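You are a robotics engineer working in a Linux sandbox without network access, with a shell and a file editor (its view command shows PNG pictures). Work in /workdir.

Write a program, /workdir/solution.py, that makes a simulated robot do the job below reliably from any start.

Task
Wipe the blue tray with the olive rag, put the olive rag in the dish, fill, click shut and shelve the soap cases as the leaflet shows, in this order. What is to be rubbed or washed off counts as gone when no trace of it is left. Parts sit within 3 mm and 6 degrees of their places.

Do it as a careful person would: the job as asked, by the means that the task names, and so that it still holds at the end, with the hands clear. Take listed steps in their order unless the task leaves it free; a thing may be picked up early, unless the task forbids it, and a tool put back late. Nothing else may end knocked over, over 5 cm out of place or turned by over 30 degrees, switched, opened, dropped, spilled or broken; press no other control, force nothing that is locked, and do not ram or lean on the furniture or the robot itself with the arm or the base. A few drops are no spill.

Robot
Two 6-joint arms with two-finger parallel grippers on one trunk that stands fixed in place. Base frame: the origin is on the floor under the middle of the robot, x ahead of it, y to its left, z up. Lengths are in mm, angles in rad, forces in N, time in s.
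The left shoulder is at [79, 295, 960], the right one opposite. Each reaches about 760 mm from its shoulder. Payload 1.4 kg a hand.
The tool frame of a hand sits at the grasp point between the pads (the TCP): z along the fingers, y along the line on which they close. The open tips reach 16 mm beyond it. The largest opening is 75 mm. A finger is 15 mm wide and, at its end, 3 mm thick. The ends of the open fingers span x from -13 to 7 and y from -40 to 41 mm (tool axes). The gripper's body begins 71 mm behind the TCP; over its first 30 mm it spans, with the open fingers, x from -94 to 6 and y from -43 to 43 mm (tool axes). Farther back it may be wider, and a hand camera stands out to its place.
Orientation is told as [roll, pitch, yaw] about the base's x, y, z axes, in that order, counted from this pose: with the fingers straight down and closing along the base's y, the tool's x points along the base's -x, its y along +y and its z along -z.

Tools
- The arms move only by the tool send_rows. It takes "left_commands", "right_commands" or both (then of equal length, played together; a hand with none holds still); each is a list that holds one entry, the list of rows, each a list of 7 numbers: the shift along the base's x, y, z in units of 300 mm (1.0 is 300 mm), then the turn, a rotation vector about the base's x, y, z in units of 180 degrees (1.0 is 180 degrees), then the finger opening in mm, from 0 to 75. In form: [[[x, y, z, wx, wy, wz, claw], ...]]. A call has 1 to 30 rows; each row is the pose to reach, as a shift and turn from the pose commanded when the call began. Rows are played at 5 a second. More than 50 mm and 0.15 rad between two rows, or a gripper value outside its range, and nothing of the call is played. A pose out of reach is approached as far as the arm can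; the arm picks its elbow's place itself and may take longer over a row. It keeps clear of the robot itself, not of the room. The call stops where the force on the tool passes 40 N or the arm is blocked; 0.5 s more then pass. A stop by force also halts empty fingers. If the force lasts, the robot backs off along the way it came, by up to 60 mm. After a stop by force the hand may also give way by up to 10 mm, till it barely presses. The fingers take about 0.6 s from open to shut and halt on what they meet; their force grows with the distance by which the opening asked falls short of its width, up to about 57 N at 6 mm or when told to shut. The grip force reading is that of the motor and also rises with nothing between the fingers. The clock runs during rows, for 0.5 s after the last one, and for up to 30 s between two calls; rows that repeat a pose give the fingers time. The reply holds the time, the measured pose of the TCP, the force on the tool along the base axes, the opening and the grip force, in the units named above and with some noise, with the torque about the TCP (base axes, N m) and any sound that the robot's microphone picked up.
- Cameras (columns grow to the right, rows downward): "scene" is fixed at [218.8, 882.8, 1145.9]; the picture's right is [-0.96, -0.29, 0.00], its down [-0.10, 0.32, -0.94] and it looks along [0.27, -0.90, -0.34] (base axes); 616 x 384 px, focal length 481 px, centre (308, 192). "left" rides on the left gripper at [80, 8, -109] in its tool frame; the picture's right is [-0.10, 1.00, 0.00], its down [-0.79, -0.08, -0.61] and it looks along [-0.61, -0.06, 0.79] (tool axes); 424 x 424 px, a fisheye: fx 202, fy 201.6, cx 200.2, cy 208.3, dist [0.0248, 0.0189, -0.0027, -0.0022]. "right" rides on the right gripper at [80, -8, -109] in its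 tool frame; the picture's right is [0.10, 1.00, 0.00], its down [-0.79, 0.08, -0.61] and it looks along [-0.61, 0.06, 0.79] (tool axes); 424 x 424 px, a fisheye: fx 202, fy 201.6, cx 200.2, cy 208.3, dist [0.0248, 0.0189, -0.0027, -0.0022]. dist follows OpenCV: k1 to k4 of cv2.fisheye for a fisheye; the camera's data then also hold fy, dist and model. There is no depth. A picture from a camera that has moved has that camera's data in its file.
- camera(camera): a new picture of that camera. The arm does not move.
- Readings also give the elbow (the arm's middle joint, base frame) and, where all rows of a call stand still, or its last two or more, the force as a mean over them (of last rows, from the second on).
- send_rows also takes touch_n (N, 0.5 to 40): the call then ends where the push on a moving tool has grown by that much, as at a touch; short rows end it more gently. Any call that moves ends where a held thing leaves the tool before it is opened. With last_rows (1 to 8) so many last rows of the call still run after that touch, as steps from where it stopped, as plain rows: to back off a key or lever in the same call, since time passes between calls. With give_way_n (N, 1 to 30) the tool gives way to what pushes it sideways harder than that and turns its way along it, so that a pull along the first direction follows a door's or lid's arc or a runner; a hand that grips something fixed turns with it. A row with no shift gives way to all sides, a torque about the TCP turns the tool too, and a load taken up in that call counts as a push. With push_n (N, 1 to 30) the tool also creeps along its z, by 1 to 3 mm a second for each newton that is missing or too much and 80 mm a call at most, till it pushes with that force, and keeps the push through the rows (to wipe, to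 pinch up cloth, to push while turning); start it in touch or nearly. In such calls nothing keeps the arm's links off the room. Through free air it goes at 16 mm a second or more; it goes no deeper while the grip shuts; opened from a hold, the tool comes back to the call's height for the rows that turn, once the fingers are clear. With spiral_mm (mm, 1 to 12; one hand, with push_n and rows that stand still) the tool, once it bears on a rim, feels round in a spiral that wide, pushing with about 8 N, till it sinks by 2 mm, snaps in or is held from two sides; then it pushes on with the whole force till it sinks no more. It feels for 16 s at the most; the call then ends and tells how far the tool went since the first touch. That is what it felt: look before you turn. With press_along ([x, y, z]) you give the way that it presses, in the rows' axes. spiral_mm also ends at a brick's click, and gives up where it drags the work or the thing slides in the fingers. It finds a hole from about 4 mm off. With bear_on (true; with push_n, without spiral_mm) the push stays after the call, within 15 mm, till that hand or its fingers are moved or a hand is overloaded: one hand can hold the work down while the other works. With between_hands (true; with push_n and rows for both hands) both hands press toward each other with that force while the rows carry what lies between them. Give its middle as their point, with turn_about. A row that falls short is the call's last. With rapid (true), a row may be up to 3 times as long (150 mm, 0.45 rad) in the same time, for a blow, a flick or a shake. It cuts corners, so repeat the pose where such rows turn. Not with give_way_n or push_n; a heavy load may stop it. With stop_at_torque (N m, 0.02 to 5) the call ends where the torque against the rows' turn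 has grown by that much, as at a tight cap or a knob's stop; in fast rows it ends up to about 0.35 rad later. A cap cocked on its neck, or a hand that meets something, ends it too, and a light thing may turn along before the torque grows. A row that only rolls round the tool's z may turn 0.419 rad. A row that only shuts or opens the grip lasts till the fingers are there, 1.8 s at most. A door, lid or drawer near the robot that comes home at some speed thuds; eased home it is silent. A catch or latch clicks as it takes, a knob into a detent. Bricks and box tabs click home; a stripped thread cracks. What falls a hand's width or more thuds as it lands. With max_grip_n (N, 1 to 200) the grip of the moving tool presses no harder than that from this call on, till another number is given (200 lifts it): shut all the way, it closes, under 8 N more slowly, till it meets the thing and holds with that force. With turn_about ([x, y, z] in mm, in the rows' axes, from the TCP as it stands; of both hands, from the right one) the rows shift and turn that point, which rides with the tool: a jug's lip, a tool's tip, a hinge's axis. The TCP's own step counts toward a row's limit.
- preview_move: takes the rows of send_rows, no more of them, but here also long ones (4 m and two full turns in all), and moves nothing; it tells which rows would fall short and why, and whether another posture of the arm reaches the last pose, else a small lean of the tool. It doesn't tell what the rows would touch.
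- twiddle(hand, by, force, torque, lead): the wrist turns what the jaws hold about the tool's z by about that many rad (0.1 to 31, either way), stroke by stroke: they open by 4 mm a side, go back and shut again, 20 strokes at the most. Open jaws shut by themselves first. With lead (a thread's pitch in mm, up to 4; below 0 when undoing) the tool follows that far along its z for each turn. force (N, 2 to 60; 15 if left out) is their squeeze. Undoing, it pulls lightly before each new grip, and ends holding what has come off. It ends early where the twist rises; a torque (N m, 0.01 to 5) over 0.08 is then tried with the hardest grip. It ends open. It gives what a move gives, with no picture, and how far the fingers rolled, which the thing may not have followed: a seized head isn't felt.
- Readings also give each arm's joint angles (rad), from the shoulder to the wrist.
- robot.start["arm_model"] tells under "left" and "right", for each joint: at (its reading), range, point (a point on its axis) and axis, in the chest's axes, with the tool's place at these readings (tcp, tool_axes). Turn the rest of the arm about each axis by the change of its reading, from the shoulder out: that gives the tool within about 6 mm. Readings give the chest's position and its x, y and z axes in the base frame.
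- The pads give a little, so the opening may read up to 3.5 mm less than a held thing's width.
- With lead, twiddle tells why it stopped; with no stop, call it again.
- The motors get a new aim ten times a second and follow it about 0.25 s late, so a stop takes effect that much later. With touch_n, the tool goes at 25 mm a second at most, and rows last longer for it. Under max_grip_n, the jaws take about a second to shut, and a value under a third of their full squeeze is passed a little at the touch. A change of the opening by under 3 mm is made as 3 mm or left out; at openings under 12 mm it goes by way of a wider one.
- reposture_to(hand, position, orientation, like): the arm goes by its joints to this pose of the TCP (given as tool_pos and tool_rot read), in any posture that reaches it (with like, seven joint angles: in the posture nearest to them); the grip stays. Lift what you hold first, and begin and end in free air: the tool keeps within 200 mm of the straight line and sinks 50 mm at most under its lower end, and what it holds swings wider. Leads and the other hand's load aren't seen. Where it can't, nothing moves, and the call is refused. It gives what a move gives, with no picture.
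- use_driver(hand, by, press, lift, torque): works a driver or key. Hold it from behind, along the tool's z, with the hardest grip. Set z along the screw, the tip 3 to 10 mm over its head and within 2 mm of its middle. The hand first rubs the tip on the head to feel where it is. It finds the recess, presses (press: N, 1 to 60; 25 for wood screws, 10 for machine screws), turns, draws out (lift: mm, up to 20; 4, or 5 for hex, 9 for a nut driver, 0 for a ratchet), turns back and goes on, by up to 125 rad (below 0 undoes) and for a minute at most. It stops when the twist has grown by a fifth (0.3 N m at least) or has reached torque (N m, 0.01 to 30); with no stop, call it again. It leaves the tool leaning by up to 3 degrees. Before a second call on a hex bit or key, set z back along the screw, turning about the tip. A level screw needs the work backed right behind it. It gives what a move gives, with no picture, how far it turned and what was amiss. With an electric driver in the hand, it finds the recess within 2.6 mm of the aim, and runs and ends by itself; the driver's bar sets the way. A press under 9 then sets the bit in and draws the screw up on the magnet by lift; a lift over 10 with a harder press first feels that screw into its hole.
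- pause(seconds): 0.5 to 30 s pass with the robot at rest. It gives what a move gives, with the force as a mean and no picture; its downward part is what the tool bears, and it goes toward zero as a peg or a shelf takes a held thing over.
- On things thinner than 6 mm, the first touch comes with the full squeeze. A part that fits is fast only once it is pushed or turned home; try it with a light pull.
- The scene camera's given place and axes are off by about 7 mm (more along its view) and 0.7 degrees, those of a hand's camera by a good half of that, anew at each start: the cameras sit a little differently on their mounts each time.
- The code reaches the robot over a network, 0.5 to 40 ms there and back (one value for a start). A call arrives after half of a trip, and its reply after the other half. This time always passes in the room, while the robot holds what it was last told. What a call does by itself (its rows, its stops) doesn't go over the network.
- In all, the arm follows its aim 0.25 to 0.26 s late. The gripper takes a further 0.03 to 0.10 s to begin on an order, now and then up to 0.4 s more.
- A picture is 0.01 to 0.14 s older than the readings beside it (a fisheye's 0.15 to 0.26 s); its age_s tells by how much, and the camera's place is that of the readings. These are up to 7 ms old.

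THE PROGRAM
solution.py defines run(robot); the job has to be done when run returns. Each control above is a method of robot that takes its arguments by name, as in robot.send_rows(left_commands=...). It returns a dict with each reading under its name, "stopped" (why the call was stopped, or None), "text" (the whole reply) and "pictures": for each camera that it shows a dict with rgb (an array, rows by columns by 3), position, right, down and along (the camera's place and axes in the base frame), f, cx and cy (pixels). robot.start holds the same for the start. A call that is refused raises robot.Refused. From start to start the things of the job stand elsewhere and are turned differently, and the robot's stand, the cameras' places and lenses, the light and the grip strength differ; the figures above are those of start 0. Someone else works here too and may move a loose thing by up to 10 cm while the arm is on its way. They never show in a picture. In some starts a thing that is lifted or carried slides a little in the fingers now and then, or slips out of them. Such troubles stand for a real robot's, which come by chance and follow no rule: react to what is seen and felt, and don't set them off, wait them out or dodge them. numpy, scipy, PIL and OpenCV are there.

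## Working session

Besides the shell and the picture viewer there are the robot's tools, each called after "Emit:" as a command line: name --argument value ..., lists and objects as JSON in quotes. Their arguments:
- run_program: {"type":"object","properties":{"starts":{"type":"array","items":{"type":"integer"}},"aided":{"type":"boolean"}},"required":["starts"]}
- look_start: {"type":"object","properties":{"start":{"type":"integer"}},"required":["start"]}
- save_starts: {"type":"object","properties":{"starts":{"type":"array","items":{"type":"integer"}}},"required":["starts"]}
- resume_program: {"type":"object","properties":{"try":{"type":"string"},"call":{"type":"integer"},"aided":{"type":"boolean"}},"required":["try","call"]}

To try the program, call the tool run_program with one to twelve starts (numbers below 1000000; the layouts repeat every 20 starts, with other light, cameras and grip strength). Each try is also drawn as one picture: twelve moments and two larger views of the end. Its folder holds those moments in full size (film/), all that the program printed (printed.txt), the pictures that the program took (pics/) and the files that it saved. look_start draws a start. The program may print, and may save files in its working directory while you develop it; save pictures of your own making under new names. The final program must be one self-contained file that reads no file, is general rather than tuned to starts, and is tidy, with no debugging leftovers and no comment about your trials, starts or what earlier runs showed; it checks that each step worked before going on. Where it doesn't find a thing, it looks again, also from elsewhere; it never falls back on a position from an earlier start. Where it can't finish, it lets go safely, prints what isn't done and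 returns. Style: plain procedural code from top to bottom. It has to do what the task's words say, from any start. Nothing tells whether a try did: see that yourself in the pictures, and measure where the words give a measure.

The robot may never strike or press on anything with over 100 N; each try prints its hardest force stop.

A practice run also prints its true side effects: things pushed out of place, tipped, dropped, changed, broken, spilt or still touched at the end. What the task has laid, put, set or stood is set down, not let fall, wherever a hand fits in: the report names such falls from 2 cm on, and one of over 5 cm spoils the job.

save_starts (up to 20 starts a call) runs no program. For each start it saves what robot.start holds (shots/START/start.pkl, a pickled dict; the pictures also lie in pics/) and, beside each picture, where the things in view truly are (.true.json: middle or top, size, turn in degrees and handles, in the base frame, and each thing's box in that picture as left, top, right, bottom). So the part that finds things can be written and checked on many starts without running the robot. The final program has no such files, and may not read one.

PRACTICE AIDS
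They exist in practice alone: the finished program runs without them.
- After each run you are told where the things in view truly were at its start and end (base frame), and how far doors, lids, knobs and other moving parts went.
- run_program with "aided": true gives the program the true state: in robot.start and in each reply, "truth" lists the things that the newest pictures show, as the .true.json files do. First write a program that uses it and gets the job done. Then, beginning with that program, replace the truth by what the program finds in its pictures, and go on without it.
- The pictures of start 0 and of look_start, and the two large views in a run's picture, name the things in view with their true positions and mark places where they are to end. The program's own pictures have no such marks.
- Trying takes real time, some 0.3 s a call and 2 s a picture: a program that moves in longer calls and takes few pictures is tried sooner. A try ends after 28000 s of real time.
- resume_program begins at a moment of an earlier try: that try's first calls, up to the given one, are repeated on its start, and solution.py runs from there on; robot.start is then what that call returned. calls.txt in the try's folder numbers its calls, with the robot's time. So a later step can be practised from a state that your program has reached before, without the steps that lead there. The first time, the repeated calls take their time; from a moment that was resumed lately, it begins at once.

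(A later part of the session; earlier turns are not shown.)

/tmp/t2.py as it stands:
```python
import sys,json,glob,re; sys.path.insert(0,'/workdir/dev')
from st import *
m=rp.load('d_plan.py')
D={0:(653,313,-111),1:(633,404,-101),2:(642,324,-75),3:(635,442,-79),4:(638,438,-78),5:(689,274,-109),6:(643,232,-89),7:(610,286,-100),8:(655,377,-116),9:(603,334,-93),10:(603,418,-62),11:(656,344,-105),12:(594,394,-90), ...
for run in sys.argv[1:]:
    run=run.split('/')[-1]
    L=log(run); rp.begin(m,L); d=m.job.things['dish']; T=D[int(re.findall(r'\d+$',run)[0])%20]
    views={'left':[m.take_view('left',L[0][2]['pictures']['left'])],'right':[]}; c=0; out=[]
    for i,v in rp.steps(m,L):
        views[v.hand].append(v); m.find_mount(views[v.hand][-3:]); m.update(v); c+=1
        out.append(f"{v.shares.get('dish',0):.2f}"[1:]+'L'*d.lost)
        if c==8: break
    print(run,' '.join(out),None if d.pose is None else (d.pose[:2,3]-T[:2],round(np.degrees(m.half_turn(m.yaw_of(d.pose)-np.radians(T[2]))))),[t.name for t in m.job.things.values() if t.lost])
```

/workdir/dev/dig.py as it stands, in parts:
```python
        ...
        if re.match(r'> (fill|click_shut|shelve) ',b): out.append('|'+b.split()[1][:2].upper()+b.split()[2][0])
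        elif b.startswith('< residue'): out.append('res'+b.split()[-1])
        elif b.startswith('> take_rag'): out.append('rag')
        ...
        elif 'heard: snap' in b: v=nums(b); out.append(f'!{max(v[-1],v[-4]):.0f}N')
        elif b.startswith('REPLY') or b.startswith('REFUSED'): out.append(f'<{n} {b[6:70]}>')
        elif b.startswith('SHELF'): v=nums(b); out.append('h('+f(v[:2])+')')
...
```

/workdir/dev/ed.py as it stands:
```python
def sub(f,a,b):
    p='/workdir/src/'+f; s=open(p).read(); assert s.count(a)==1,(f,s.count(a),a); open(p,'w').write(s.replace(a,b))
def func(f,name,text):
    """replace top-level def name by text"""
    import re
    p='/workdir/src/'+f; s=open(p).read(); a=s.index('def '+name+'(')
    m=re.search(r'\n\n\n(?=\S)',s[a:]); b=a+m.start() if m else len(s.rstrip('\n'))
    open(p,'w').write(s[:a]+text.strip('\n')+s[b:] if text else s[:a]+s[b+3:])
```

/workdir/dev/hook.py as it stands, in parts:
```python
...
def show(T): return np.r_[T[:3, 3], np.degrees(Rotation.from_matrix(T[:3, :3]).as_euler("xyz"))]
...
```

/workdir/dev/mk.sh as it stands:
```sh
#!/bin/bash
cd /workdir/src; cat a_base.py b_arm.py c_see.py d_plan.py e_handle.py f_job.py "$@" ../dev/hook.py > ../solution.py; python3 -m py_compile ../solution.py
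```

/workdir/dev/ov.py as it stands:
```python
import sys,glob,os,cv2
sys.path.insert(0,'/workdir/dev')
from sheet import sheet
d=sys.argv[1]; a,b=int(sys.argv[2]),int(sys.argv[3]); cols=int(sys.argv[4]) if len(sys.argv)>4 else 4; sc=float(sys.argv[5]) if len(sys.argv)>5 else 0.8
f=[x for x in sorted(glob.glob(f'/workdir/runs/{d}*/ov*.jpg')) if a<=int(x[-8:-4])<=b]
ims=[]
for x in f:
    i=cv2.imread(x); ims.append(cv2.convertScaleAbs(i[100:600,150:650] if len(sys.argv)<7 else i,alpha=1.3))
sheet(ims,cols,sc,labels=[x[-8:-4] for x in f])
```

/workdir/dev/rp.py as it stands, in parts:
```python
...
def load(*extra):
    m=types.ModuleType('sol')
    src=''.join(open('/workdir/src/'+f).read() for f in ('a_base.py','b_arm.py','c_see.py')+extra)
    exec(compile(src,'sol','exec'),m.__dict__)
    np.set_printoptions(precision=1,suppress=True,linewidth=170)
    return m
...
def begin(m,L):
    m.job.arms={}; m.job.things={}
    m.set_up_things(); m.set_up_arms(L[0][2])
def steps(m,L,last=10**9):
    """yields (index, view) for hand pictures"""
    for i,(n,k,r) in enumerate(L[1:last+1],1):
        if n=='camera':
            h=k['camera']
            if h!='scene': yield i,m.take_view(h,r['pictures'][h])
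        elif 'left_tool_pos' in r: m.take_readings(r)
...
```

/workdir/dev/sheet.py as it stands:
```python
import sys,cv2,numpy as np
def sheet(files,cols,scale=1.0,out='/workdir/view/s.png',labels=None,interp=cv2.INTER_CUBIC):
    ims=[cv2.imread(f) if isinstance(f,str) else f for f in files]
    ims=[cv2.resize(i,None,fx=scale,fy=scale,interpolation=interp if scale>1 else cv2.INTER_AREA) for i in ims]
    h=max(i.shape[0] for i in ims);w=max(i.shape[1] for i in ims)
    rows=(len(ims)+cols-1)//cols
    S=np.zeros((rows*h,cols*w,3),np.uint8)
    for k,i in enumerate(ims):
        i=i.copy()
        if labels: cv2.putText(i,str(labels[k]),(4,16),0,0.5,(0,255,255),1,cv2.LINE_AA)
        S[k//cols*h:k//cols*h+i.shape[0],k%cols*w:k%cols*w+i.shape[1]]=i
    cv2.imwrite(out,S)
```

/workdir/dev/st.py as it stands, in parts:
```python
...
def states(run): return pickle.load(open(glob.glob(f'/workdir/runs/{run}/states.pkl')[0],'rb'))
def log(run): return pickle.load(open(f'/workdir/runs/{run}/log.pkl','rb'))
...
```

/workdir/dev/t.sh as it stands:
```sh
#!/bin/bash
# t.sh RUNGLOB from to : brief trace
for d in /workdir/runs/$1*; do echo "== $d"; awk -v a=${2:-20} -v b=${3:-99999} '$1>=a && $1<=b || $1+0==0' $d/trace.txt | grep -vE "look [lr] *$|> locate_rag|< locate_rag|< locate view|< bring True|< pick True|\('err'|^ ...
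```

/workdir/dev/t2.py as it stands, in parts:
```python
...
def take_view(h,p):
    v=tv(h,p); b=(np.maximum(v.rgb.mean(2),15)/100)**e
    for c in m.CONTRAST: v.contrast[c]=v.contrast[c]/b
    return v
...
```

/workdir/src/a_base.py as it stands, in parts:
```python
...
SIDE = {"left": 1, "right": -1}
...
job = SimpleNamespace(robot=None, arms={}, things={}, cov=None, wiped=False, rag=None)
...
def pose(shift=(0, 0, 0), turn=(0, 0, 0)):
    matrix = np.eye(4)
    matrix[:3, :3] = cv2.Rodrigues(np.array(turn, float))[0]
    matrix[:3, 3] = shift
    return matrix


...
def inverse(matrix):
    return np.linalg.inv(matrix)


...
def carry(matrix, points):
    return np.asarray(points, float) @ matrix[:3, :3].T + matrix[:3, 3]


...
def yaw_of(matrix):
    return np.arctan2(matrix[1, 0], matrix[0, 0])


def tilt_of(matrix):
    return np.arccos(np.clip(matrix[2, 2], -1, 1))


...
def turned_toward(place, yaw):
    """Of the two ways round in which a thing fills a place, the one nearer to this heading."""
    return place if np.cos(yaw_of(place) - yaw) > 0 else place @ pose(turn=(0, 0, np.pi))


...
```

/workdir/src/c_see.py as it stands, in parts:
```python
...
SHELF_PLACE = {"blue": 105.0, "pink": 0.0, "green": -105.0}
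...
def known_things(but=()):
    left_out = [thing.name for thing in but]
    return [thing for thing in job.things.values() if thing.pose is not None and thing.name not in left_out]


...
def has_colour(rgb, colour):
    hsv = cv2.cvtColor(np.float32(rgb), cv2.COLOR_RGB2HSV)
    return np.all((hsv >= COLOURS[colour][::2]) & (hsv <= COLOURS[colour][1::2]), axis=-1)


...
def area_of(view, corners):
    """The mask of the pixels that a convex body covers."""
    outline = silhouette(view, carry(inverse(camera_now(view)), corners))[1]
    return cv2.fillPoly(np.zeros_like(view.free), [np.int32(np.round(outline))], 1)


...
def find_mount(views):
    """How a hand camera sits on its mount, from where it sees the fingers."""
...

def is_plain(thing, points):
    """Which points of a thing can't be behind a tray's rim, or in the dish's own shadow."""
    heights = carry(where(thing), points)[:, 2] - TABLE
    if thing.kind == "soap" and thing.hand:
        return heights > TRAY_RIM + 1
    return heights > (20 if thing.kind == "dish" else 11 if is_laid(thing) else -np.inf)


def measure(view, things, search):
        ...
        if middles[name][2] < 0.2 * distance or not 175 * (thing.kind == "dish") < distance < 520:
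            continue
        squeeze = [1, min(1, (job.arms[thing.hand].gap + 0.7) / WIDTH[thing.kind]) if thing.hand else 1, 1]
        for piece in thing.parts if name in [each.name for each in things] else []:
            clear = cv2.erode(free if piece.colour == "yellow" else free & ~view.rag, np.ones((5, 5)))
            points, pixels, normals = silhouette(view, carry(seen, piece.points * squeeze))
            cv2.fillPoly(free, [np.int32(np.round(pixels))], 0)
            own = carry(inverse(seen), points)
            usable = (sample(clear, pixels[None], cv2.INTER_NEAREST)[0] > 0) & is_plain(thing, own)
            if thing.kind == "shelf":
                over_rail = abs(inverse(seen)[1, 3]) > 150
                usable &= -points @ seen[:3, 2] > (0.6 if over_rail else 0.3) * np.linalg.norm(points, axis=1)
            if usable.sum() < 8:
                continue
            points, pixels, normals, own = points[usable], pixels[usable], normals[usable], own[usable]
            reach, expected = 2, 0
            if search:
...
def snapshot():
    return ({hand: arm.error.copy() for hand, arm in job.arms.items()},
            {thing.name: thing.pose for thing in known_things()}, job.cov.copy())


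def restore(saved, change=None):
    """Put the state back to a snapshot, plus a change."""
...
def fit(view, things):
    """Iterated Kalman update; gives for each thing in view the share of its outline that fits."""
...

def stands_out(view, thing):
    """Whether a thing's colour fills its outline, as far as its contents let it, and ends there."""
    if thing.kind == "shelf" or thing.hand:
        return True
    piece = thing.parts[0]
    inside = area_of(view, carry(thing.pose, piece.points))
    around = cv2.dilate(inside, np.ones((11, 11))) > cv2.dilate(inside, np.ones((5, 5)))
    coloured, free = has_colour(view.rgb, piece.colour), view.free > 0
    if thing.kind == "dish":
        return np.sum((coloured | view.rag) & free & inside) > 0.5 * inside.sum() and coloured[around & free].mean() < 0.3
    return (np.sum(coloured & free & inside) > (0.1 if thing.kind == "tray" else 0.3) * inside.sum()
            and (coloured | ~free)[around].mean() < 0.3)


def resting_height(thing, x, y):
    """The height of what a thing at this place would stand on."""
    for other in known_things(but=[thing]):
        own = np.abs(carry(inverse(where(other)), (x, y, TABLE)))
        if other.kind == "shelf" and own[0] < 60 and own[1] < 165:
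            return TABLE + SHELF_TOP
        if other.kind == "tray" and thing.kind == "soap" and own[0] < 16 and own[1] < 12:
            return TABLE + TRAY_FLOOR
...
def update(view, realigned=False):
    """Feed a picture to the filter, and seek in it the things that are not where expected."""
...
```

```bash
cd /workdir/dev; cat > /tmp/t3.py <<'EOF'
import sys,re; sys.path.insert(0,'/workdir/dev')
from st import *
import cv2
m=rp.load('d_plan.py')
exec(re.search(r'D=\{.*',open('/tmp/t2.py').read())[0])
_so=m.stands_out
def so(view,thing):
    if thing.kind!='dish': return _so(view,thing)
    inside = m.area_of(view, m.carry(thing.pose, thing.parts[0].points))
    around = cv2.dilate(inside, np.ones((11, 11))) > cv2.dilate(inside, np.ones((5, 5)))
    col, free = m.has_colour(view.rgb, 'white'), view.free > 0
    V=view.rgb.max(axis=2); core=(cv2.erode(inside&free,np.ones((7,7)))>0)
    ok=np.linalg.norm(thing.pose[:2,3]-T[:2])<40
    out[(c,ok)]=(f"{'T' if ok else 'F'}{c}: vis {(free&inside).sum()/inside.sum():.2f} w {col[core].mean():.2f} v>120 {(V[core]>120).mean():.2f} ar {col[around&free].mean():.2f}")
    return False
m.stands_out=so
for run in sys.argv[1:]:
    run=run.split('/')[-1]
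    L=log(run); rp.begin(m,L); d=m.job.things['dish']; T=D[int(re.findall(r'\d+$',run)[0])%20]
    views={'left':[m.take_view('left',L[0][2]['pictures']['left'])],'right':[]}; c=0; out={}
    for i,v in rp.steps(m,L):
        views[v.hand].append(v); m.find_mount(views[v.hand][-3:]); m.update(v); c+=1
        if c==8: break
    print(run,' | '.join(out.values()))
EOF
python3 /tmp/t3.py ../runs/010_start{0,1} ../runs/016_start{2,4,7,8} ../runs/018_* 2>&1 | cut -c1-330
```

```text
010_start0 T0: vis 1.00 w 0.44 v>120 0.74 ar 0.03 | T1: vis 1.00 w 0.44 v>120 0.74 ar 0.00 | T2: vis 0.95 w 0.53 v>120 0.79 ar 0.00 | T3: vis 0.87 w 0.62 v>120 0.90 ar 0.00 | F4: vis 0.98 w 0.56 v>120 0.88 ar 0.30
010_start1 T0: vis 1.00 w 0.80 v>120 0.95 ar 0.17 | F0: vis 0.86 w 0.46 v>120 0.70 ar 0.25 | T1: vis 0.84 w 0.87 v>120 0.96 ar 0.00
016_start2 T0: vis 1.00 w 0.47 v>120 0.84 ar 0.03 | T1: vis 1.00 w 0.53 v>120 0.69 ar 0.00 | T3: vis 0.82 w 0.59 v>120 0.88 ar 0.00
016_start4 T0: vis 1.00 w 0.53 v>120 0.80 ar 0.00 | F0: vis 0.83 w 0.60 v>120 0.87 ar 0.62 | T1: vis 0.70 w 0.54 v>120 0.78 ar 0.00
016_start7 T0: vis 1.00 w 0.46 v>120 0.88 ar 0.01 | T1: vis 1.00 w 0.56 v>120 0.74 ar 0.01 | T2: vis 0.96 w 0.49 v>120 0.80 ar 0.00 | T3: vis 0.96 w 0.48 v>120 0.85 ar 0.00 | F6: vis 0.92 w 0.61 v>120 0.83 ar 0.22
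016_start8 T0: vis 0.99 w 0.46 v>120 0.80 ar 0.02 | T1: vis 0.87 w 0.69 v>120 0.87 ar 0.02
018_start11 T0: vis 0.98 w 0.53 v>120 0.81 ar 0.13 | T1: vis 0.93 w 0.73 v>120 0.85 ar 0.06 | T2: vis 0.90 w 0.79 v>120 0.89 ar 0.00 | T3: vis 0.82 w 0.48 v>120 0.74 ar 0.00
018_start3 F0: vis 0.95 w 0.76 v>120 0.98 ar 0.11 | T1: vis 0.64 w 0.64 v>120 0.80 ar 0.00 | F5: vis 0.95 w 0.63 v>120 0.87 ar 0.39
```

```bash
cd /workdir/dev; python3 - <<'EOF'
s=open('/tmp/t3.py').read()
s=s.replace('''    out[(c,ok)]=(f"{'T' if ok else 'F'}{c}: vis {(free&inside).sum()/inside.sum():.2f} w {col[core].mean():.2f} v>120 {(V[core]>120).mean():.2f} ar {col[around&free].mean():.2f}")''',
'''    bh=cv2.morphologyEx(cv2.blur(V,(2,2)),cv2.MORPH_BLACKHAT,np.ones((7,7)))
    sv=m.snapshot(); sh=m.fit(view,[thing]).get('dish',0); m.restore(sv)
    out[(c,ok)]=(f"{'T' if ok else 'F'}{c}: sh {sh:.2f} bh {(bh[core]>20).mean():.2f} {(bh[core]>35).mean():.2f}")''')
s=s.replace("rp.begin(m,L); d=m.job.things['dish'];","rp.begin(m,L); d=m.job.things['dish']; d.parts[0].noise=1.0;")
open('/tmp/t3.py','w').write(s)
EOF
python3 /tmp/t3.py ../runs/010_start{0,1} ../runs/016_start{2,4,7,8} ../runs/018_* 2>&1 | cut -c1-330
```

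```text
010_start0 T0: sh 0.66 bh 0.00 0.00 | T1: sh 0.78 bh 0.00 0.00 | T2: sh 1.00 bh 0.00 0.00 | T3: sh 1.00 bh 0.00 0.00 | F4: sh 0.75 bh 0.03 0.00
010_start1 T0: sh 0.75 bh 0.03 0.00 | T1: sh 1.00 bh 0.03 0.00
016_start2 T0: sh 1.00 bh 0.02 0.00 | T1: sh 1.00 bh 0.01 0.00 | T3: sh 1.00 bh 0.01 0.00
016_start4 T0: sh 0.92 bh 0.01 0.00 | F0: sh 0.95 bh 0.16 0.07 | T1: sh 0.87 bh 0.01 0.00
016_start7 T0: sh 0.97 bh 0.01 0.00 | T1: sh 0.86 bh 0.01 0.00 | T2: sh 0.81 bh 0.00 0.00 | T3: sh 1.00 bh 0.00 0.00 | F6: sh 0.61 bh 0.19 0.11
016_start8 T0: sh 0.74 bh 0.01 0.00 | T1: sh 0.92 bh 0.01 0.00
018_start11 T0: sh 0.70 bh 0.00 0.00 | T1: sh 0.89 bh 0.01 0.00 | T2: sh 1.00 bh 0.00 0.00 | T3: sh 1.00 bh 0.00 0.00
018_start3 F0: sh 0.80 bh 0.00 0.00 | T1: sh 0.93 bh 0.00 0.00 | F5: sh 0.79 bh 0.11 0.02
```

```bash
cd /workdir/dev; cat > /tmp/e4.py <<'EOF'
import sys; sys.path.insert(0,'/workdir/dev')
from ed import *
func('c_see.py','stands_out','''
def stands_out(view, thing):
    """Whether a thing's colour fills its outline, as far as its contents let it, and ends there."""
    if thing.kind == "shelf" or thing.hand:
        return True
    piece = thing.parts[0]
    inside = area_of(view, carry(thing.pose, piece.points))
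    around = cv2.dilate(inside, np.ones((11, 11))) > cv2.dilate(inside, np.ones((5, 5)))
    coloured, free = has_colour(view.rgb, piece.colour), view.free > 0
    if thing.kind == "dish":
        return is_unprinted(view, inside) and np.sum(coloured & free & around) < 0.25 * np.sum(free & around)
    return (np.sum(coloured & free & inside) > (0.1 if thing.kind == "tray" else 0.3) * inside.sum()
            and np.sum((coloured | ~free) & around) < 0.3 * around.sum())


def is_unprinted(view, area):
    """Whether most of an area is seen, and shows no print as the leaflet does."""
    dark = cv2.morphologyEx(cv2.blur(view.rgb.max(axis=2), (2, 2)), cv2.MORPH_BLACKHAT, np.ones((7, 7))) > 20
    bare = cv2.erode(area & view.free & ~view.rag, np.ones((7, 7)))
    return np.sum(area & view.free) > 0.55 * area.sum() and np.sum(dark & bare) < 0.05 * area.sum()
''')
sub('c_see.py','def is_plain(','def is_exposed(')
sub('c_see.py','& is_plain(thing, own)','& is_exposed(thing, own)')
EOF
python3 /tmp/e4.py; sed -i "s/f\"{v.shares.get('dish',0):.2f}\"\[1:\]/f\"{v.shares.get('dish',0):.1f}\"/" /tmp/t2.py; python3 /tmp/t2.py ../runs/010_start* ../runs/016_* ../runs/018_*
cat > /tmp/t1.py <<'EOF'
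import sys; sys.path.insert(0,'/workdir/dev')
from st import *
m=rp.load('d_plan.py')
run='018_start11'; L=log(run); S={s[0]:s for s in states(run)}
for n in (570,574,593,598):
    v=restore(m,L,S[n]); m.update(v); print(n,[(t.name,t.lost,rp.show(t.pose)) for t in m.known_things() if t.colour in('green','purple')])
EOF
python3 /tmp/t1.py; ./mk.sh
```

```text
010_start0 1.0 1.0 1.0 1.0 0.0 0.0 0.0 0.0 (array([ 2. , -5.1]), 0) []
010_start1 1.0 1.0 1.0 1.0 0.0 0.0 0.0 0.0 (array([-3. ,  3.7]), 1) []
010_start2 1.0 1.0 1.0 1.0 0.0 0.0 0.0 0.0 (array([ 1. , -3.3]), -1) []
010_start3 1.0 1.0 1.0 1.0 0.0 0.0 0.0 0.0 (array([-15.7,   4.2]), 1) []
010_start4 1.0 1.0 1.0 1.0 0.0 0.0 0.0 0.0 (array([ 5.2, -2.7]), -1) []
010_start7 0.0L 1.0 1.0 1.0 0.0 0.0 0.0 0.0 (array([-15. ,  -0.2]), -1) []
016_start10 1.0 1.0 0.0 1.0 0.0 0.0 0.0 0.0 (array([-2.7, -5.9]), 0) []
016_start2 1.0 1.0 1.0 1.0 0.0 0.0 0.0 0.0 (array([ 0.7, -2.3]), -1) []
016_start3 1.0 1.0 1.0 1.0 0.0 0.0 0.0 0.0 (array([-15.2,   4.4]), 1) []
016_start4 1.0 1.0 0.0 1.0 0.0 0.0 0.0 0.0 (array([ 5.8, -3.3]), -1) []
016_start6 1.0 1.0 1.0 0.0 0.0 0.0 0.0 0.0 (array([-4.8,  1.9]), 1) []
016_start7 1.0 1.0 1.0 1.0 0.0 0.0 0.0 0.0 (array([-13.1,  -4.4]), -1) []
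016_start8 1.0 1.0 1.0 1.0 0.0 0.0 0.0 0.0 (array([-2.8, -3.1]), 0) []
016_start9 1.0 1.0 1.0 1.0 0.0 0.0 0.0 0.0 (array([ 1.6, -2. ]), 0) []
018_start11 1.0 1.0 1.0 1.0 0.0 0.0 0.0 0.0 (array([-2.7,  3.6]), 1) []
018_start3 1.0 1.0 0.0 1.0 0.0 0.0 0.0 0.0 (array([-14.8,   4.4]), 1) []
570 [('green tray', False, array([367.1,  91.9, 739.7,   0.1,   0.2,  69.1])), ('purple soap', False, array([384.6,  84.1, 740. ,  -0. ,   0. ,  60.4]))]
574 [('green tray', False, array([367.8,  91.4, 740. ,  -0. ,  -0. ,  68.7])), ('purple soap', False, array([368.1,  92.5, 742.6,   0. ,  -0. ,  69.8]))]
593 [('green tray', False, array([367.2,  91.2, 740. ,   0. ,   0. ,  69.2])), ('purple soap', False, array([367.6,  92.2, 742.6,  -0. ,   0. ,  68.2]))]
598 [('green tray', False, array([367.6,  91. , 740. ,  -0. ,   0. ,  68.9])), ('purple soap', False, array([367.5,  92. , 742.6,  -0. ,  -0. ,  68.1]))]
```

Emit:
run_program --starts '[12,14,15,18]' --aided true

```text
start 12: the program ran to its end; ended at 970 s after 883 calls; force stops 0; side effects: none; picture: runs/019_start12/film.png
truly, at the start (base frame, mm): olive rag middle [399.0, 406.0, 745.0], its own corners [[460.0, 486.0, 742.0], [462.0, 338.0, 745.0], [429.0, 330.0, 741.0], [447.0, 474.0, 756.0]], 54% lying open; blue tray middle [444.0, 20.0, 748.0], turned -56.0 degrees; dish top [594.0, 394.0, 744.0], turned -90.0 degrees; white guest soap middle [541.0, -236.0, 750.0], turned -85.0 degrees; pink tray middle [376.0, 124.0, 748.0], turned -67.0 degrees; yellow guest soap middle [606.0, -364.0, 750.0], turned -67.0 degrees; green tray middle [409.0, 282.0, 748.0], turned -90.0 degrees; purple guest soap middle [550.0, -155.0, 750.0], turned -58.0 degrees; patterned lid middle [456.0, -78.0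, 752.0], turned -77.0 degrees; patterned lid middle [393.0, -199.0, 752.0], turned -80.0 degrees; patterned lid middle [430.0, -318.0, 752.0], turned -71.0 degrees; enamel dish middle [594.0, 394.0, 754.0], turned -90.0 degrees
truly, at the end (base frame, mm): olive rag middle [606.0, 393.0, 753.0], its own corners [[675.0, 456.0, 757.0], [651.0, 326.0, 761.0], [622.0, 318.0, 745.0], [663.0, 447.0, 755.0]], 47% lying open; blue tray middle [578.0, 150.0, 784.0], turned -85.0 degrees; dish top [594.0, 394.0, 744.0], turned -90.0 degrees; pink tray middle [585.0, 46.0, 784.0], turned -86.0 degrees; green tray middle [593.0, -60.0, 784.0], turned -86.0 degrees; patterned lid middle [578.0, 150.0, 798.0], turned -85.0 degrees; patterned lid middle [585.0, 46.0, 798.0], turned -86.0 degrees; patterned lid middle [593.0, -60.0, 798.0], turned -86.0 degrees; enamel dish middle [594.0, 394.0, 754.0], turned -90.0 degrees
The job is done.

start 14: the program ran to its end; ended at 284 s after 189 calls; force stops 0; side effects: none; picture: runs/019_start14/film.png
truly, at the start (base frame, mm): olive rag middle [455.0, 378.0, 745.0], its own corners [[522.0, 453.0, 742.0], [512.0, 306.0, 745.0], [479.0, 301.0, 741.0], [508.0, 443.0, 756.0]], 54% lying open; blue tray middle [439.0, -6.0, 748.0], turned -56.0 degrees; dish top [723.0, 347.0, 744.0], turned -91.0 degrees; white guest soap middle [549.0, -276.0, 750.0], turned -72.0 degrees; pink tray middle [468.0, 127.0, 748.0], turned -111.0 degrees; yellow guest soap middle [614.0, -367.0, 750.0], turned -102.0 degrees; green tray middle [533.0, 249.0, 748.0], turned -115.0 degrees; purple guest soap middle [641.0, -286.0, 750.0], turned -91.0 degrees; patterned lid middle [469.0, -141.0, 752.0], turned -96.0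 degrees; patterned lid middle [403.0, -221.0, 752.0], turned -92.0 degrees; patterned lid middle [447.0, -370.0, 752.0], turned -122.0 degrees
truly, at the end (base frame, mm): olive rag middle [744.0, 334.0, 757.0], its own corners [[808.0, 300.0, 775.0], [780.0, 270.0, 747.0], [752.0, 273.0, 745.0], [802.0, 383.0, 751.0]], 37% lying open; blue tray middle [449.0, 1.0, 748.0], turned -123.0 degrees; dish top [723.0, 347.0, 744.0], turned -91.0 degrees; white guest soap middle [549.0, -276.0, 750.0], turned -72.0 degrees; pink tray middle [468.0, 127.0, 748.0], turned -111.0 degrees; yellow guest soap middle [614.0, -367.0, 750.0], turned -102.0 degrees; green tray middle [533.0, 249.0, 748.0], turned -115.0 degrees; purple guest soap middle [641.0, -286.0, 750.0], turned -91.0 degrees; patterned lid middle [469.0, -141.0, 752.0], turned -96.0 degrees; patterned lid middle [403.0, -221.0, 752.0], turned -92.0 degrees; patterned lid middle [447.0, -370.0, 752.0], turned -122.0 degrees
Stopped: traces are left in the blue tray. Not done: wipe the blue tray; put the olive rag in the dish; fill the blue case; fill the pink case; fill the green case; click the blue case shut; click the pink case shut; click the green case shut; shelve the blue case; shelve the pink case; shelve the green case; check the result.

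start 15: the program ran to its end; ended at 937 s after 838 calls; force stops 0; side effects: none; picture: runs/019_start15/film.png
truly, at the start (base frame, mm): olive rag middle [449.0, 333.0, 745.0], its own corners [[519.0, 405.0, 742.0], [503.0, 258.0, 745.0], [470.0, 254.0, 741.0], [505.0, 395.0, 756.0]], 54% lying open; blue tray middle [435.0, -77.0, 748.0], turned -95.0 degrees; dish top [753.0, 245.0, 744.0], turned -77.0 degrees; white guest soap middle [526.0, -322.0, 750.0], turned -97.0 degrees; pink tray middle [466.0, 27.0, 748.0], turned -109.0 degrees; yellow guest soap middle [501.0, -435.0, 750.0], turned -85.0 degrees; green tray middle [489.0, 166.0, 748.0], turned -75.0 degrees; purple guest soap middle [615.0, -355.0, 750.0], turned -49.0 degrees; patterned lid middle [437.0, -165.0, 752.0], turned -81.0 degrees; patterned lid middle [419.0, -252.0, 752.0], turned -102.0 degrees; patterned lid middle [407.0, -345.0, 752.0], turned -107.0 degrees
truly, at the end (base frame, mm): olive rag middle [770.0, 243.0, 752.0], its own corners [[824.0, 295.0, 781.0], [813.0, 168.0, 753.0], [782.0, 170.0, 749.0], [823.0, 292.0, 766.0]], 49% lying open; blue tray middle [595.0, 57.0, 784.0], turned -93.0 degrees; dish top [753.0, 245.0, 744.0], turned -77.0 degrees; pink tray middle [591.0, -49.0, 784.0], turned -93.0 degrees; green tray middle [586.0, -153.0, 784.0], turned -93.0 degrees; patterned lid middle [595.0, 57.0, 798.0], turned -93.0 degrees; patterned lid middle [591.0, -49.0, 798.0], turned -93.0 degrees; patterned lid middle [586.0, -153.0, 798.0], turned -92.0 degrees
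The job is done.

start 18: the program ran to its end; ended at 888 s after 785 calls; force stops 0; side effects: none; picture: runs/019_start18/film.png
truly, at the start (base frame, mm): olive rag middle [469.0, 341.0, 745.0], its own corners [[539.0, 414.0, 742.0], [524.0, 267.0, 745.0], [491.0, 263.0, 741.0], [525.0, 404.0, 756.0]], 54% lying open; blue tray middle [427.0, -58.0, 748.0], turned -90.0 degrees; dish top [757.0, 291.0, 744.0], turned -97.0 degrees; white guest soap middle [606.0, -390.0, 750.0], turned -79.0 degrees; pink tray middle [413.0, 57.0, 748.0], turned -117.0 degrees; yellow guest soap middle [493.0, -459.0, 750.0], turned -104.0 degrees; green tray middle [495.0, 162.0, 748.0], turned -91.0 degrees; purple guest soap middle [630.0, -310.0, 750.0], turned -66.0 degrees; patterned lid middle [472.0, -144.0, 752.0], turned -102.0 degrees; patterned lid middle [436.0, -248.0, 752.0], turned -71.0 degrees; patterned lid middle [431.0, -380.0, 752.0], turned -92.0 degrees
truly, at the end (base frame, mm): olive rag middle [772.0, 288.0, 751.0], its own corners [[845.0, 347.0, 760.0], [816.0, 215.0, 754.0], [785.0, 214.0, 750.0], [832.0, 340.0, 756.0]], 50% lying open; blue tray middle [617.0, 66.0, 784.0], turned -93.0 degrees; dish top [757.0, 291.0, 744.0], turned -97.0 degrees; pink tray middle [613.0, -38.0, 784.0], turned -92.0 degrees; green tray middle [608.0, -144.0, 784.0], turned -92.0 degrees; patterned lid middle [617.0, 66.0, 798.0], turned -92.0 degrees; patterned lid middle [613.0, -38.0, 798.0], turned -92.0 degrees; patterned lid middle [608.0, -144.0, 798.0], turned -92.0 degrees
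The job is done.
```

```bash
cd /workdir; python3 - <<'EOF'
p='dev/dig.py'; s=open(p).read()
s=s.replace("""        elif b.startswith('REPLY') or""","""        elif 'out of reach' in b: out.append(f'oor@{n}')
        elif b.startswith('REPLY') or""")
s=s.replace("""        elif b.startswith('< residue')""","""        elif b.startswith('> check_result'): out.append('|CHECK')
        elif b.startswith('> realign'): out.append('REALIGN@'+n)
        elif b.startswith('< rag_lies_in'): out.append('dish'+b.split()[-1][0])
        elif b.startswith('< residue')""")
open(p,'w').write(s)
EOF
python3 dev/dig.py 019 | cut -c1-1500
```

```text
019_start12 rag J@79:blue tr(14,-2,0,p-0) res0 dishT |FIb s- ws:R10 s(1.0,1.0) |FIp s- ys:R20 s(-2.4,2.1) ys:L10 s(0.0,0.0) |FIg s- gt:L10 gt:R40 ps:R25 s(-1.2,0.7) ps:R10 s(1.9,0.5) |CLb |FIb s(1.0,1.0) l1:R10 g1.7 !14N |CLp |FIp s(0.0,-0.0) l3:R15 g3.6 g1.6 !12N |CLg |FIg s(1.9,0.5) l2:R10 g1.8 !12N |SHb h(-131.7,-114.2) bt:L20 h(-1.3,0.6) |SHp h(-207.8,91.9) pt:L30 h(-1.5,1.2) pt:L30 h(-1.2,0.9) |SHg h(-230.3,-340.5) gt:R30 h(-1.6,-0.3) gt:R30 h(-1.7,0.6) gt:R30 h(-2.4,-1.0) gt:R30 h(-1.4,-0.4) |CHECK dishT |SHb h(-1.3,0.7) |SHp h(-1.4,1.0) |SHg h(-1.4,-0.4) end@883 cpu44
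019_start14 rag J@94:blue tr(12,-0,0,p-0) res773 end@189 cpu13
019_start15 rag res0 dishT |FIb s- ws:R10 s(0.7,-1.9) |FIp s- ys:R15 s(-1.9,-0.6) ys:L10 s(0.3,-0.9) |FIg s- gt:L10 ps:R25 s(-2.6,-1.5) ps:L10 s(2.2,0.2) ps:L10 s(1.2,1.9) |CLb |FIb s(0.7,-1.9) l1:R10 g1.9 !13N |CLp |FIp s(0.3,-0.9) l2:R15 g6.9 g1.6 !15N |CLg |FIg s(1.2,1.9) l3:R10 g1.3 !13N |SHb h(-153.3,-141.7) bt:L30 h(-1.5,-0.1) |SHp h(-130.7,68.8) pt:R35 h(-1.6,-1.6) pt:R35 h(-0.9,-0.8) |SHg h(-214.0,226.5) gt:R20 h(-1.2,-0.5) |CHECK dishT |SHb h(-1.6,-0.1) |SHp h(-1.0,-0.9) |SHg h(-1.2,-0.5) end@838 cpu36
019_start18 rag res0 dishT |FIb s- ws:R20 s(6.1,0.4) ws:R10 s(1.9,0.5) |FIp s- ys:R10 s(0.4,1.4) |FIg s- gt:L10 ps:R25 s(1.0,-0.3) |CLb |FIb s(2.0,0.4) l1:R10 g1.3 !8N |CLp |FIp s(0.4,1.4) l2:R10 g1.6 !16N |CLg |FIg s(1.0,-0.3) l3:R25 g1.7 !14N |SHb h(-181.4,-129.2) bt:L35 h(-1.4,0.8) bt:L35 h(-1.3,0.2) |SHp h(-204.3,87.0) pt:R40 h(-0.5,0.4) |SHg h(-236.7,289.9) gt:R25 h(-1.5,-0.7) gt:R25 h(-1.0,-0.5) |CHECK dishT |SHb h(-1.4,0.2) |SHp h(-0.4,0.3) |SHg h(-1.0,-0.5) end@785 cpu32
```

```bash
cd /workdir; dev/t.sh 019_start14 28 130 | head -40; python3 dev/ov.py 019_start14 60 125 4 0.45 full
```

```text
== /workdir/runs/019_start14
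 28 shelf [613.3 4.8 740. 0. -0. -0.3] 
 28 dish [722.2 348.6 740. 0. 0. -91. ] 
 28 > wipe_tray
 34 > stage blue tray
 34 > take_rag
 43 look l JUMP pink tray:[ 4. -4.6 -0. -0. 0. 1.6]
 48 > bring_rag_over blue tray
 52 look l JUMP pink tray:[-4.8 4.5 0. 0. -0. -1.6]
 56 < bring_rag_over False
 56 > bring_rag_over blue tray
 56 > locate blue tray
 71 < bring_rag_over True
 71 > rub blue tray
 89 > residue blue tray
 94 look r JUMP blue tray:[ 12.2 -0.4 0. 0. -0. -66.8]
 100 < residue 773
 100 > bring_rag_over blue tray
 110 < bring_rag_over False
 110 > bring_rag_over blue tray
 110 > locate blue tray
 125 < bring_rag_over False
 125 > bring_rag_over blue tray
 125 > locate blue tray
```

View /workdir/view/s.png

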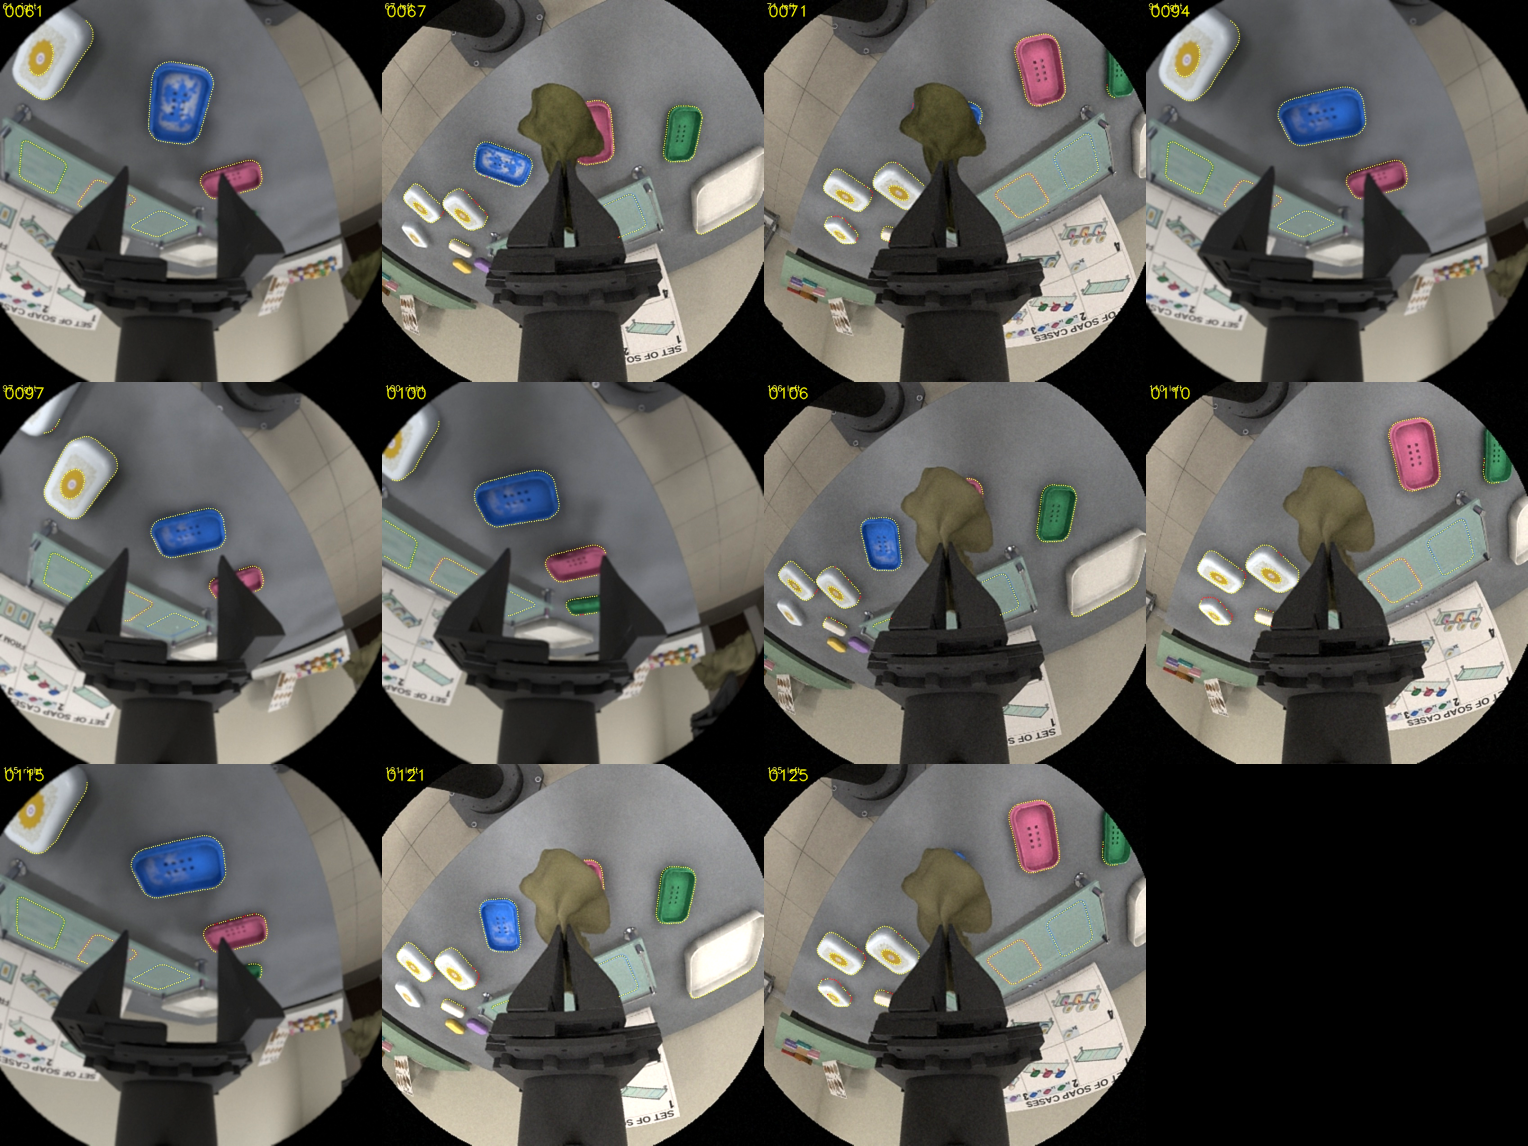

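```bash
cd /workdir/dev; cat > shb.py <<'EOF'
"""shelf placement budget: at hover, motion in lowering/opening, seen after"""
from st import *
import re
m=rp.load('d_plan.py','e_handle.py','f_job.py')
np.set_printoptions(precision=1,suppress=True,sign=' ')
A=[]
for run in sys.argv[1:]:
    run=run.split('/')[-1]; L=log(run); S=states(run)
    for a,b,c in zip(S,S[1:],S[2:]):
        for n,(T,h,k) in a[4].items():
            if k=='case' and h and not b[4][n][1] and T[2,3]>770:
                col=n.split()[0]; P=lambda s:m.inverse(s[4]['shelf'][0]@m.pose((0,m.SHELF_PLACE[col],m.SHELF_TOP)))
                def read(i):
                    r=L[i][2]; R=m.pose(r[h+'_tool_pos'])@m.pose(turn=(0,np.pi,0)); R[:3,:3]=m.Rotation.from_euler('xyz',r[h+'_tool_rot']).as_matrix()@R[:3,:3]; return R
                r0=read(a[0]-1); held=m.inverse(a[3])@T
                at=lambda i:(P(a)@a[3]@m.inverse(r0)@read(i)@held)[:3,3]
                h0=at(a[0]-1); lo=at(a[0]+1); op=at(a[0]+4); s1=(P(b)@b[4][n][0])[:2,3]; s2=(P(c)@c[4][n][0])[:2,3]
                A.append(np.r_[h0,lo-h0,op-lo,s1-lo[:2],s2-lo[:2],s2])
                if '-q' not in sys.argv: print(run[-2:],a[0],h[0],f'{np.degrees(np.pi-m.tilt_of(a[3])):.0f}','hover',h0,'lower',lo-h0,'open',op-lo,'seen-lo',s1-lo[:2],s2-lo[:2])
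print(np.mean(A,0)); print(np.std(A,0))
EOF
python3 shb.py ../runs/019_start{12,15,18}
```

```text
12 589 l 20 hover [-0.4 -0.3  5.8] lower [-1.4  0.8 -6.4] open [ 0.   0.2  0.1] seen-lo [ 0.5  0.3] [ 0.5  0.1]
12 632 l 30 hover [-0.4 -0.1  6. ] lower [-1.6  0.8 -6.6] open [-0.5 -0.3 -0.1] seen-lo [ 0.5  0.5] [ 0.5  0.6]
12 671 l 30 hover [-0.1  0.4  3.7] lower [-1.4  0.2 -4.2] open [ 0.1  0.2  0.2] seen-lo [ 0.3  0.4] [ 0.3  0.4]
12 714 r 29 hover [-0.3  0.3  5.3] lower [ 0.2 -0.5 -6. ] open [ 0.4 -0.3  2.5] seen-lo [-1.4 -0.2] [-1.5 -0.1]
12 754 r 30 hover [-0.1 -0.2  5.8] lower [-1.4  1.  -6.1] open [-0.4  0.3  0.2] seen-lo [-0.3 -0.2] [-0.3 -0.2]
12 809 r 29 hover [ 0.5 -0.8  6. ] lower [-1.1  0.7 -5.9] open [-0.8  0.2  0.6] seen-lo [-1.7 -0.9] [-1.7 -0.9]
12 856 r 30 hover [ 0.7 -0.7  5.8] lower [-0.5  2.  -5.9] open [-1.  -0.   0.8] seen-lo [-1.6 -1.8] [-1.6 -1.7]
15 632 l 30 hover [-0.2  0.1  4.3] lower [-1.2  0.1 -4.9] open [-0.1 -0.3  0.2] seen-lo [-0.1 -0.2] [-0.1 -0.2]
15 685 r 35 hover [-0.5 -0.1  5. ] lower [-1.8 -1.3 -5.8] open [ 0.  -0.3  0.3] seen-lo [ 0.7 -0.2] [ 0.7 -0.2]
15 744 r 36 hover [-0.4  0.5  4.8] lower [-0.9  0.7 -3.1] open [-0.7 -0.3 -1.9] seen-lo [ 0.3 -1.9] [ 0.3 -2. ]
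15 810 r 21 hover [-2.2 -1.6  1.8] lower [ 1.3  1.7 -2.6] open [-1.3 -0.3 -1.5] seen-lo [-0.4 -0.7] [-0.3 -0.6]
18 546 l 35 hover [-0.4  0.6  5.1] lower [-1.4  0.3 -5.2] open [-0.   0.1  0.2] seen-lo [ 0.4 -0.2] [ 0.4 -0.1]
18 593 l 35 hover [-0.9  0.1  3.2] lower [-0.2  0.7 -3.5] open [-0.5 -0.1  0.3] seen-lo [-0.2 -0.6] [-0.2 -0.6]
18 644 r 40 hover [-0.6 -0.1  3.8] lower [ 0.4 -1.  -4.1] open [-0.4  0.6  0.1] seen-lo [-0.3  1.5] [-0.2  1.4]
18 709 r 25 hover [ 0.4 -0.1  4.3] lower [-2.3  0.2 -4.7] open [-1.2 -0.2 -1.2] seen-lo [ 0.4 -0.8] [ 0.4 -0.7]
18 758 r 25 hover [ 0.1 -0.9  4. ] lower [-1.1  0.3 -4.5] open [-0.1  0.1  0.2] seen-lo [ 0. -0.] [-0.  0.]
[-0.3 -0.2  4.7 -0.9  0.4 -5.  -0.4 -0.   0.1 -0.2 -0.3 -0.2 -0.3 -1.4 -0.1]
[ 0.6  0.6  1.1  0.9  0.8  1.2  0.5  0.3  1.   0.7  0.8  0.8  0.8  0.4  0.8]
```

```bash
cd /workdir/dev; cat > ldb.py <<'EOF'
"""lid placement budget in the hand's heading frame"""
from st import *
import re
m=rp.load('d_plan.py','e_handle.py','f_job.py')
np.set_printoptions(precision=1,suppress=True,sign=' ')
A=[]
for run in sys.argv[1:]:
    run=run.split('/')[-1]; L=log(run); S=states(run); T=open(f'/workdir/runs/{run}/trace.txt').read()
    for n,g in re.findall(r'(\d+) +< lid_gap ([\d.-]+)',T):
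        i=[s[0] for s in S].index(int(n)); a,b=S[i-1],S[i]
        nm,(W,h,k)=next((n,v) for n,v in a[4].items() if v[1])
        tn=min((x for x in a[4] if a[4][x][2]=='tray'),key=lambda x:np.linalg.norm(a[4][x][0][:2,3]-W[:2,3]))
        P=m.inverse(m.turned_toward(a[4][tn][0],m.yaw_of(W)))
        def read(i):
            r=L[i][2]; R=m.pose(r[h+'_tool_pos'])@m.pose(turn=(0,np.pi,0)); R[:3,:3]=m.Rotation.from_euler('xyz',r[h+'_tool_rot']).as_matrix()@R[:3,:3]; return R
        at=lambda i:(P@a[3]@m.inverse(read(a[0]-1))@read(i)@m.inverse(a[3])@W)[:3,3]
        h0=at(a[0]-1); lo=at(a[0]+1); o=W[:3,3]-[60,300*m.SIDE[h],W[2,3]]; o=P[:3,:3]@o/np.linalg.norm(o)
        A.append([(lo-h0)@o,np.cross(o,lo-h0)[2]])
        print(run[-2:],n,h[0],'gap',g,'hover',h0,'lower',lo-h0,'radial',np.array(A[-1]),'pitch',rp.show(P@W)[3:])
print(np.mean(A,0),np.std(A,0))
EOF
python3 ldb.py ../runs/019_start{12,15,18} ../runs/018_start11
```

```text
12 429 r gap 1.77 hover [  1.9   1.3  22.5] lower [ -1.4  -0.3 -11. ] radial [-1.3  0.7] pitch [-0.6 -0.1  0.4]
12 482 r gap 3.60 hover [-0.   0.5 21. ] lower [ 2.2  0.4 -5.9] radial [ 2.1 -0.8] pitch [ 0.1  0.5  0.2]
12 502 r gap 1.62 hover [-0.5  0.2 21. ] lower [ 1.1  1.  -9.5] radial [ 1.4  0.3] pitch [-0.1  0.3 -0. ]
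12 549 r gap 1.89 hover [-0.2 -0.5 20.5] lower [ 0.1  1.1 -9. ] radial [-0.   1.1] pitch [-0.2 -0.  -0.2]
15 450 r gap 1.92 hover [-0.4 -0.7 21.3] lower [ -1.4  -0.2 -10. ] radial [-1.  1.] pitch [-0.2 -0.3 -0.2]
15 502 r gap 6.98 hover [  0.1   0.1  21. ] lower [ 2.2  4.  -4.9] radial [ 4.5  0.2] pitch [ 0.2 -0.6  0.3]
15 522 r gap 1.68 hover [-0.6  0.1 21.7] lower [ -0.3   0.1 -10.3] radial [-0.1  0.3] pitch [ 0.3 -0.1  0.1]
15 576 r gap 1.32 hover [-0.6 -0.  19.3] lower [-0.6  0.4 -7.8] radial [-0.7  0.3] pitch [-0.2  0.1  0.1]
18 367 r gap 1.30 hover [-0.8 -0.3 21. ] lower [-0.5 -0.2 -9.9] radial [-0.5  0.2] pitch [-0.1  0.  -0.3]
18 420 r gap 1.60 hover [ 0.6 -0.  21.9] lower [ -1.1   0.2 -10.7] radial [-0.2  1.1] pitch [ 0.4 -0.1 -0.2]
18 479 r gap 1.70 hover [-0.8  0.5 18.8] lower [ 0.3  0.4 -7.2] radial [ 0.5  0.1] pitch [ 0.4  0.1 -0.1]
11 442 r gap 5.82 hover [-0.5 -0.7 19.3] lower [ 0.6  1.3 -4.2] radial [ 1.4  0.2] pitch [-0.9 -0.1  0.1]
11 461 r gap 6.65 hover [-0.2 -0.  19. ] lower [ 2.3  2.7 -3. ] radial [ 3.5 -0.4] pitch [ 0.  -0.5  0.2]
11 486 r gap 1.54 hover [-0.   0.8 21.6] lower [ -1.1   0.3 -10.1] radial [-0.4  1.1] pitch [ 0.1 -0.3 -0.1]
11 530 r gap 1.62 hover [  0.6   0.7  21.8] lower [ -1.   -0.5 -10.6] radial [-1.1  0.4] pitch [ 0.  -0.4  0. ]
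[ 0.6  0.4] [ 1.7  0.5]
```

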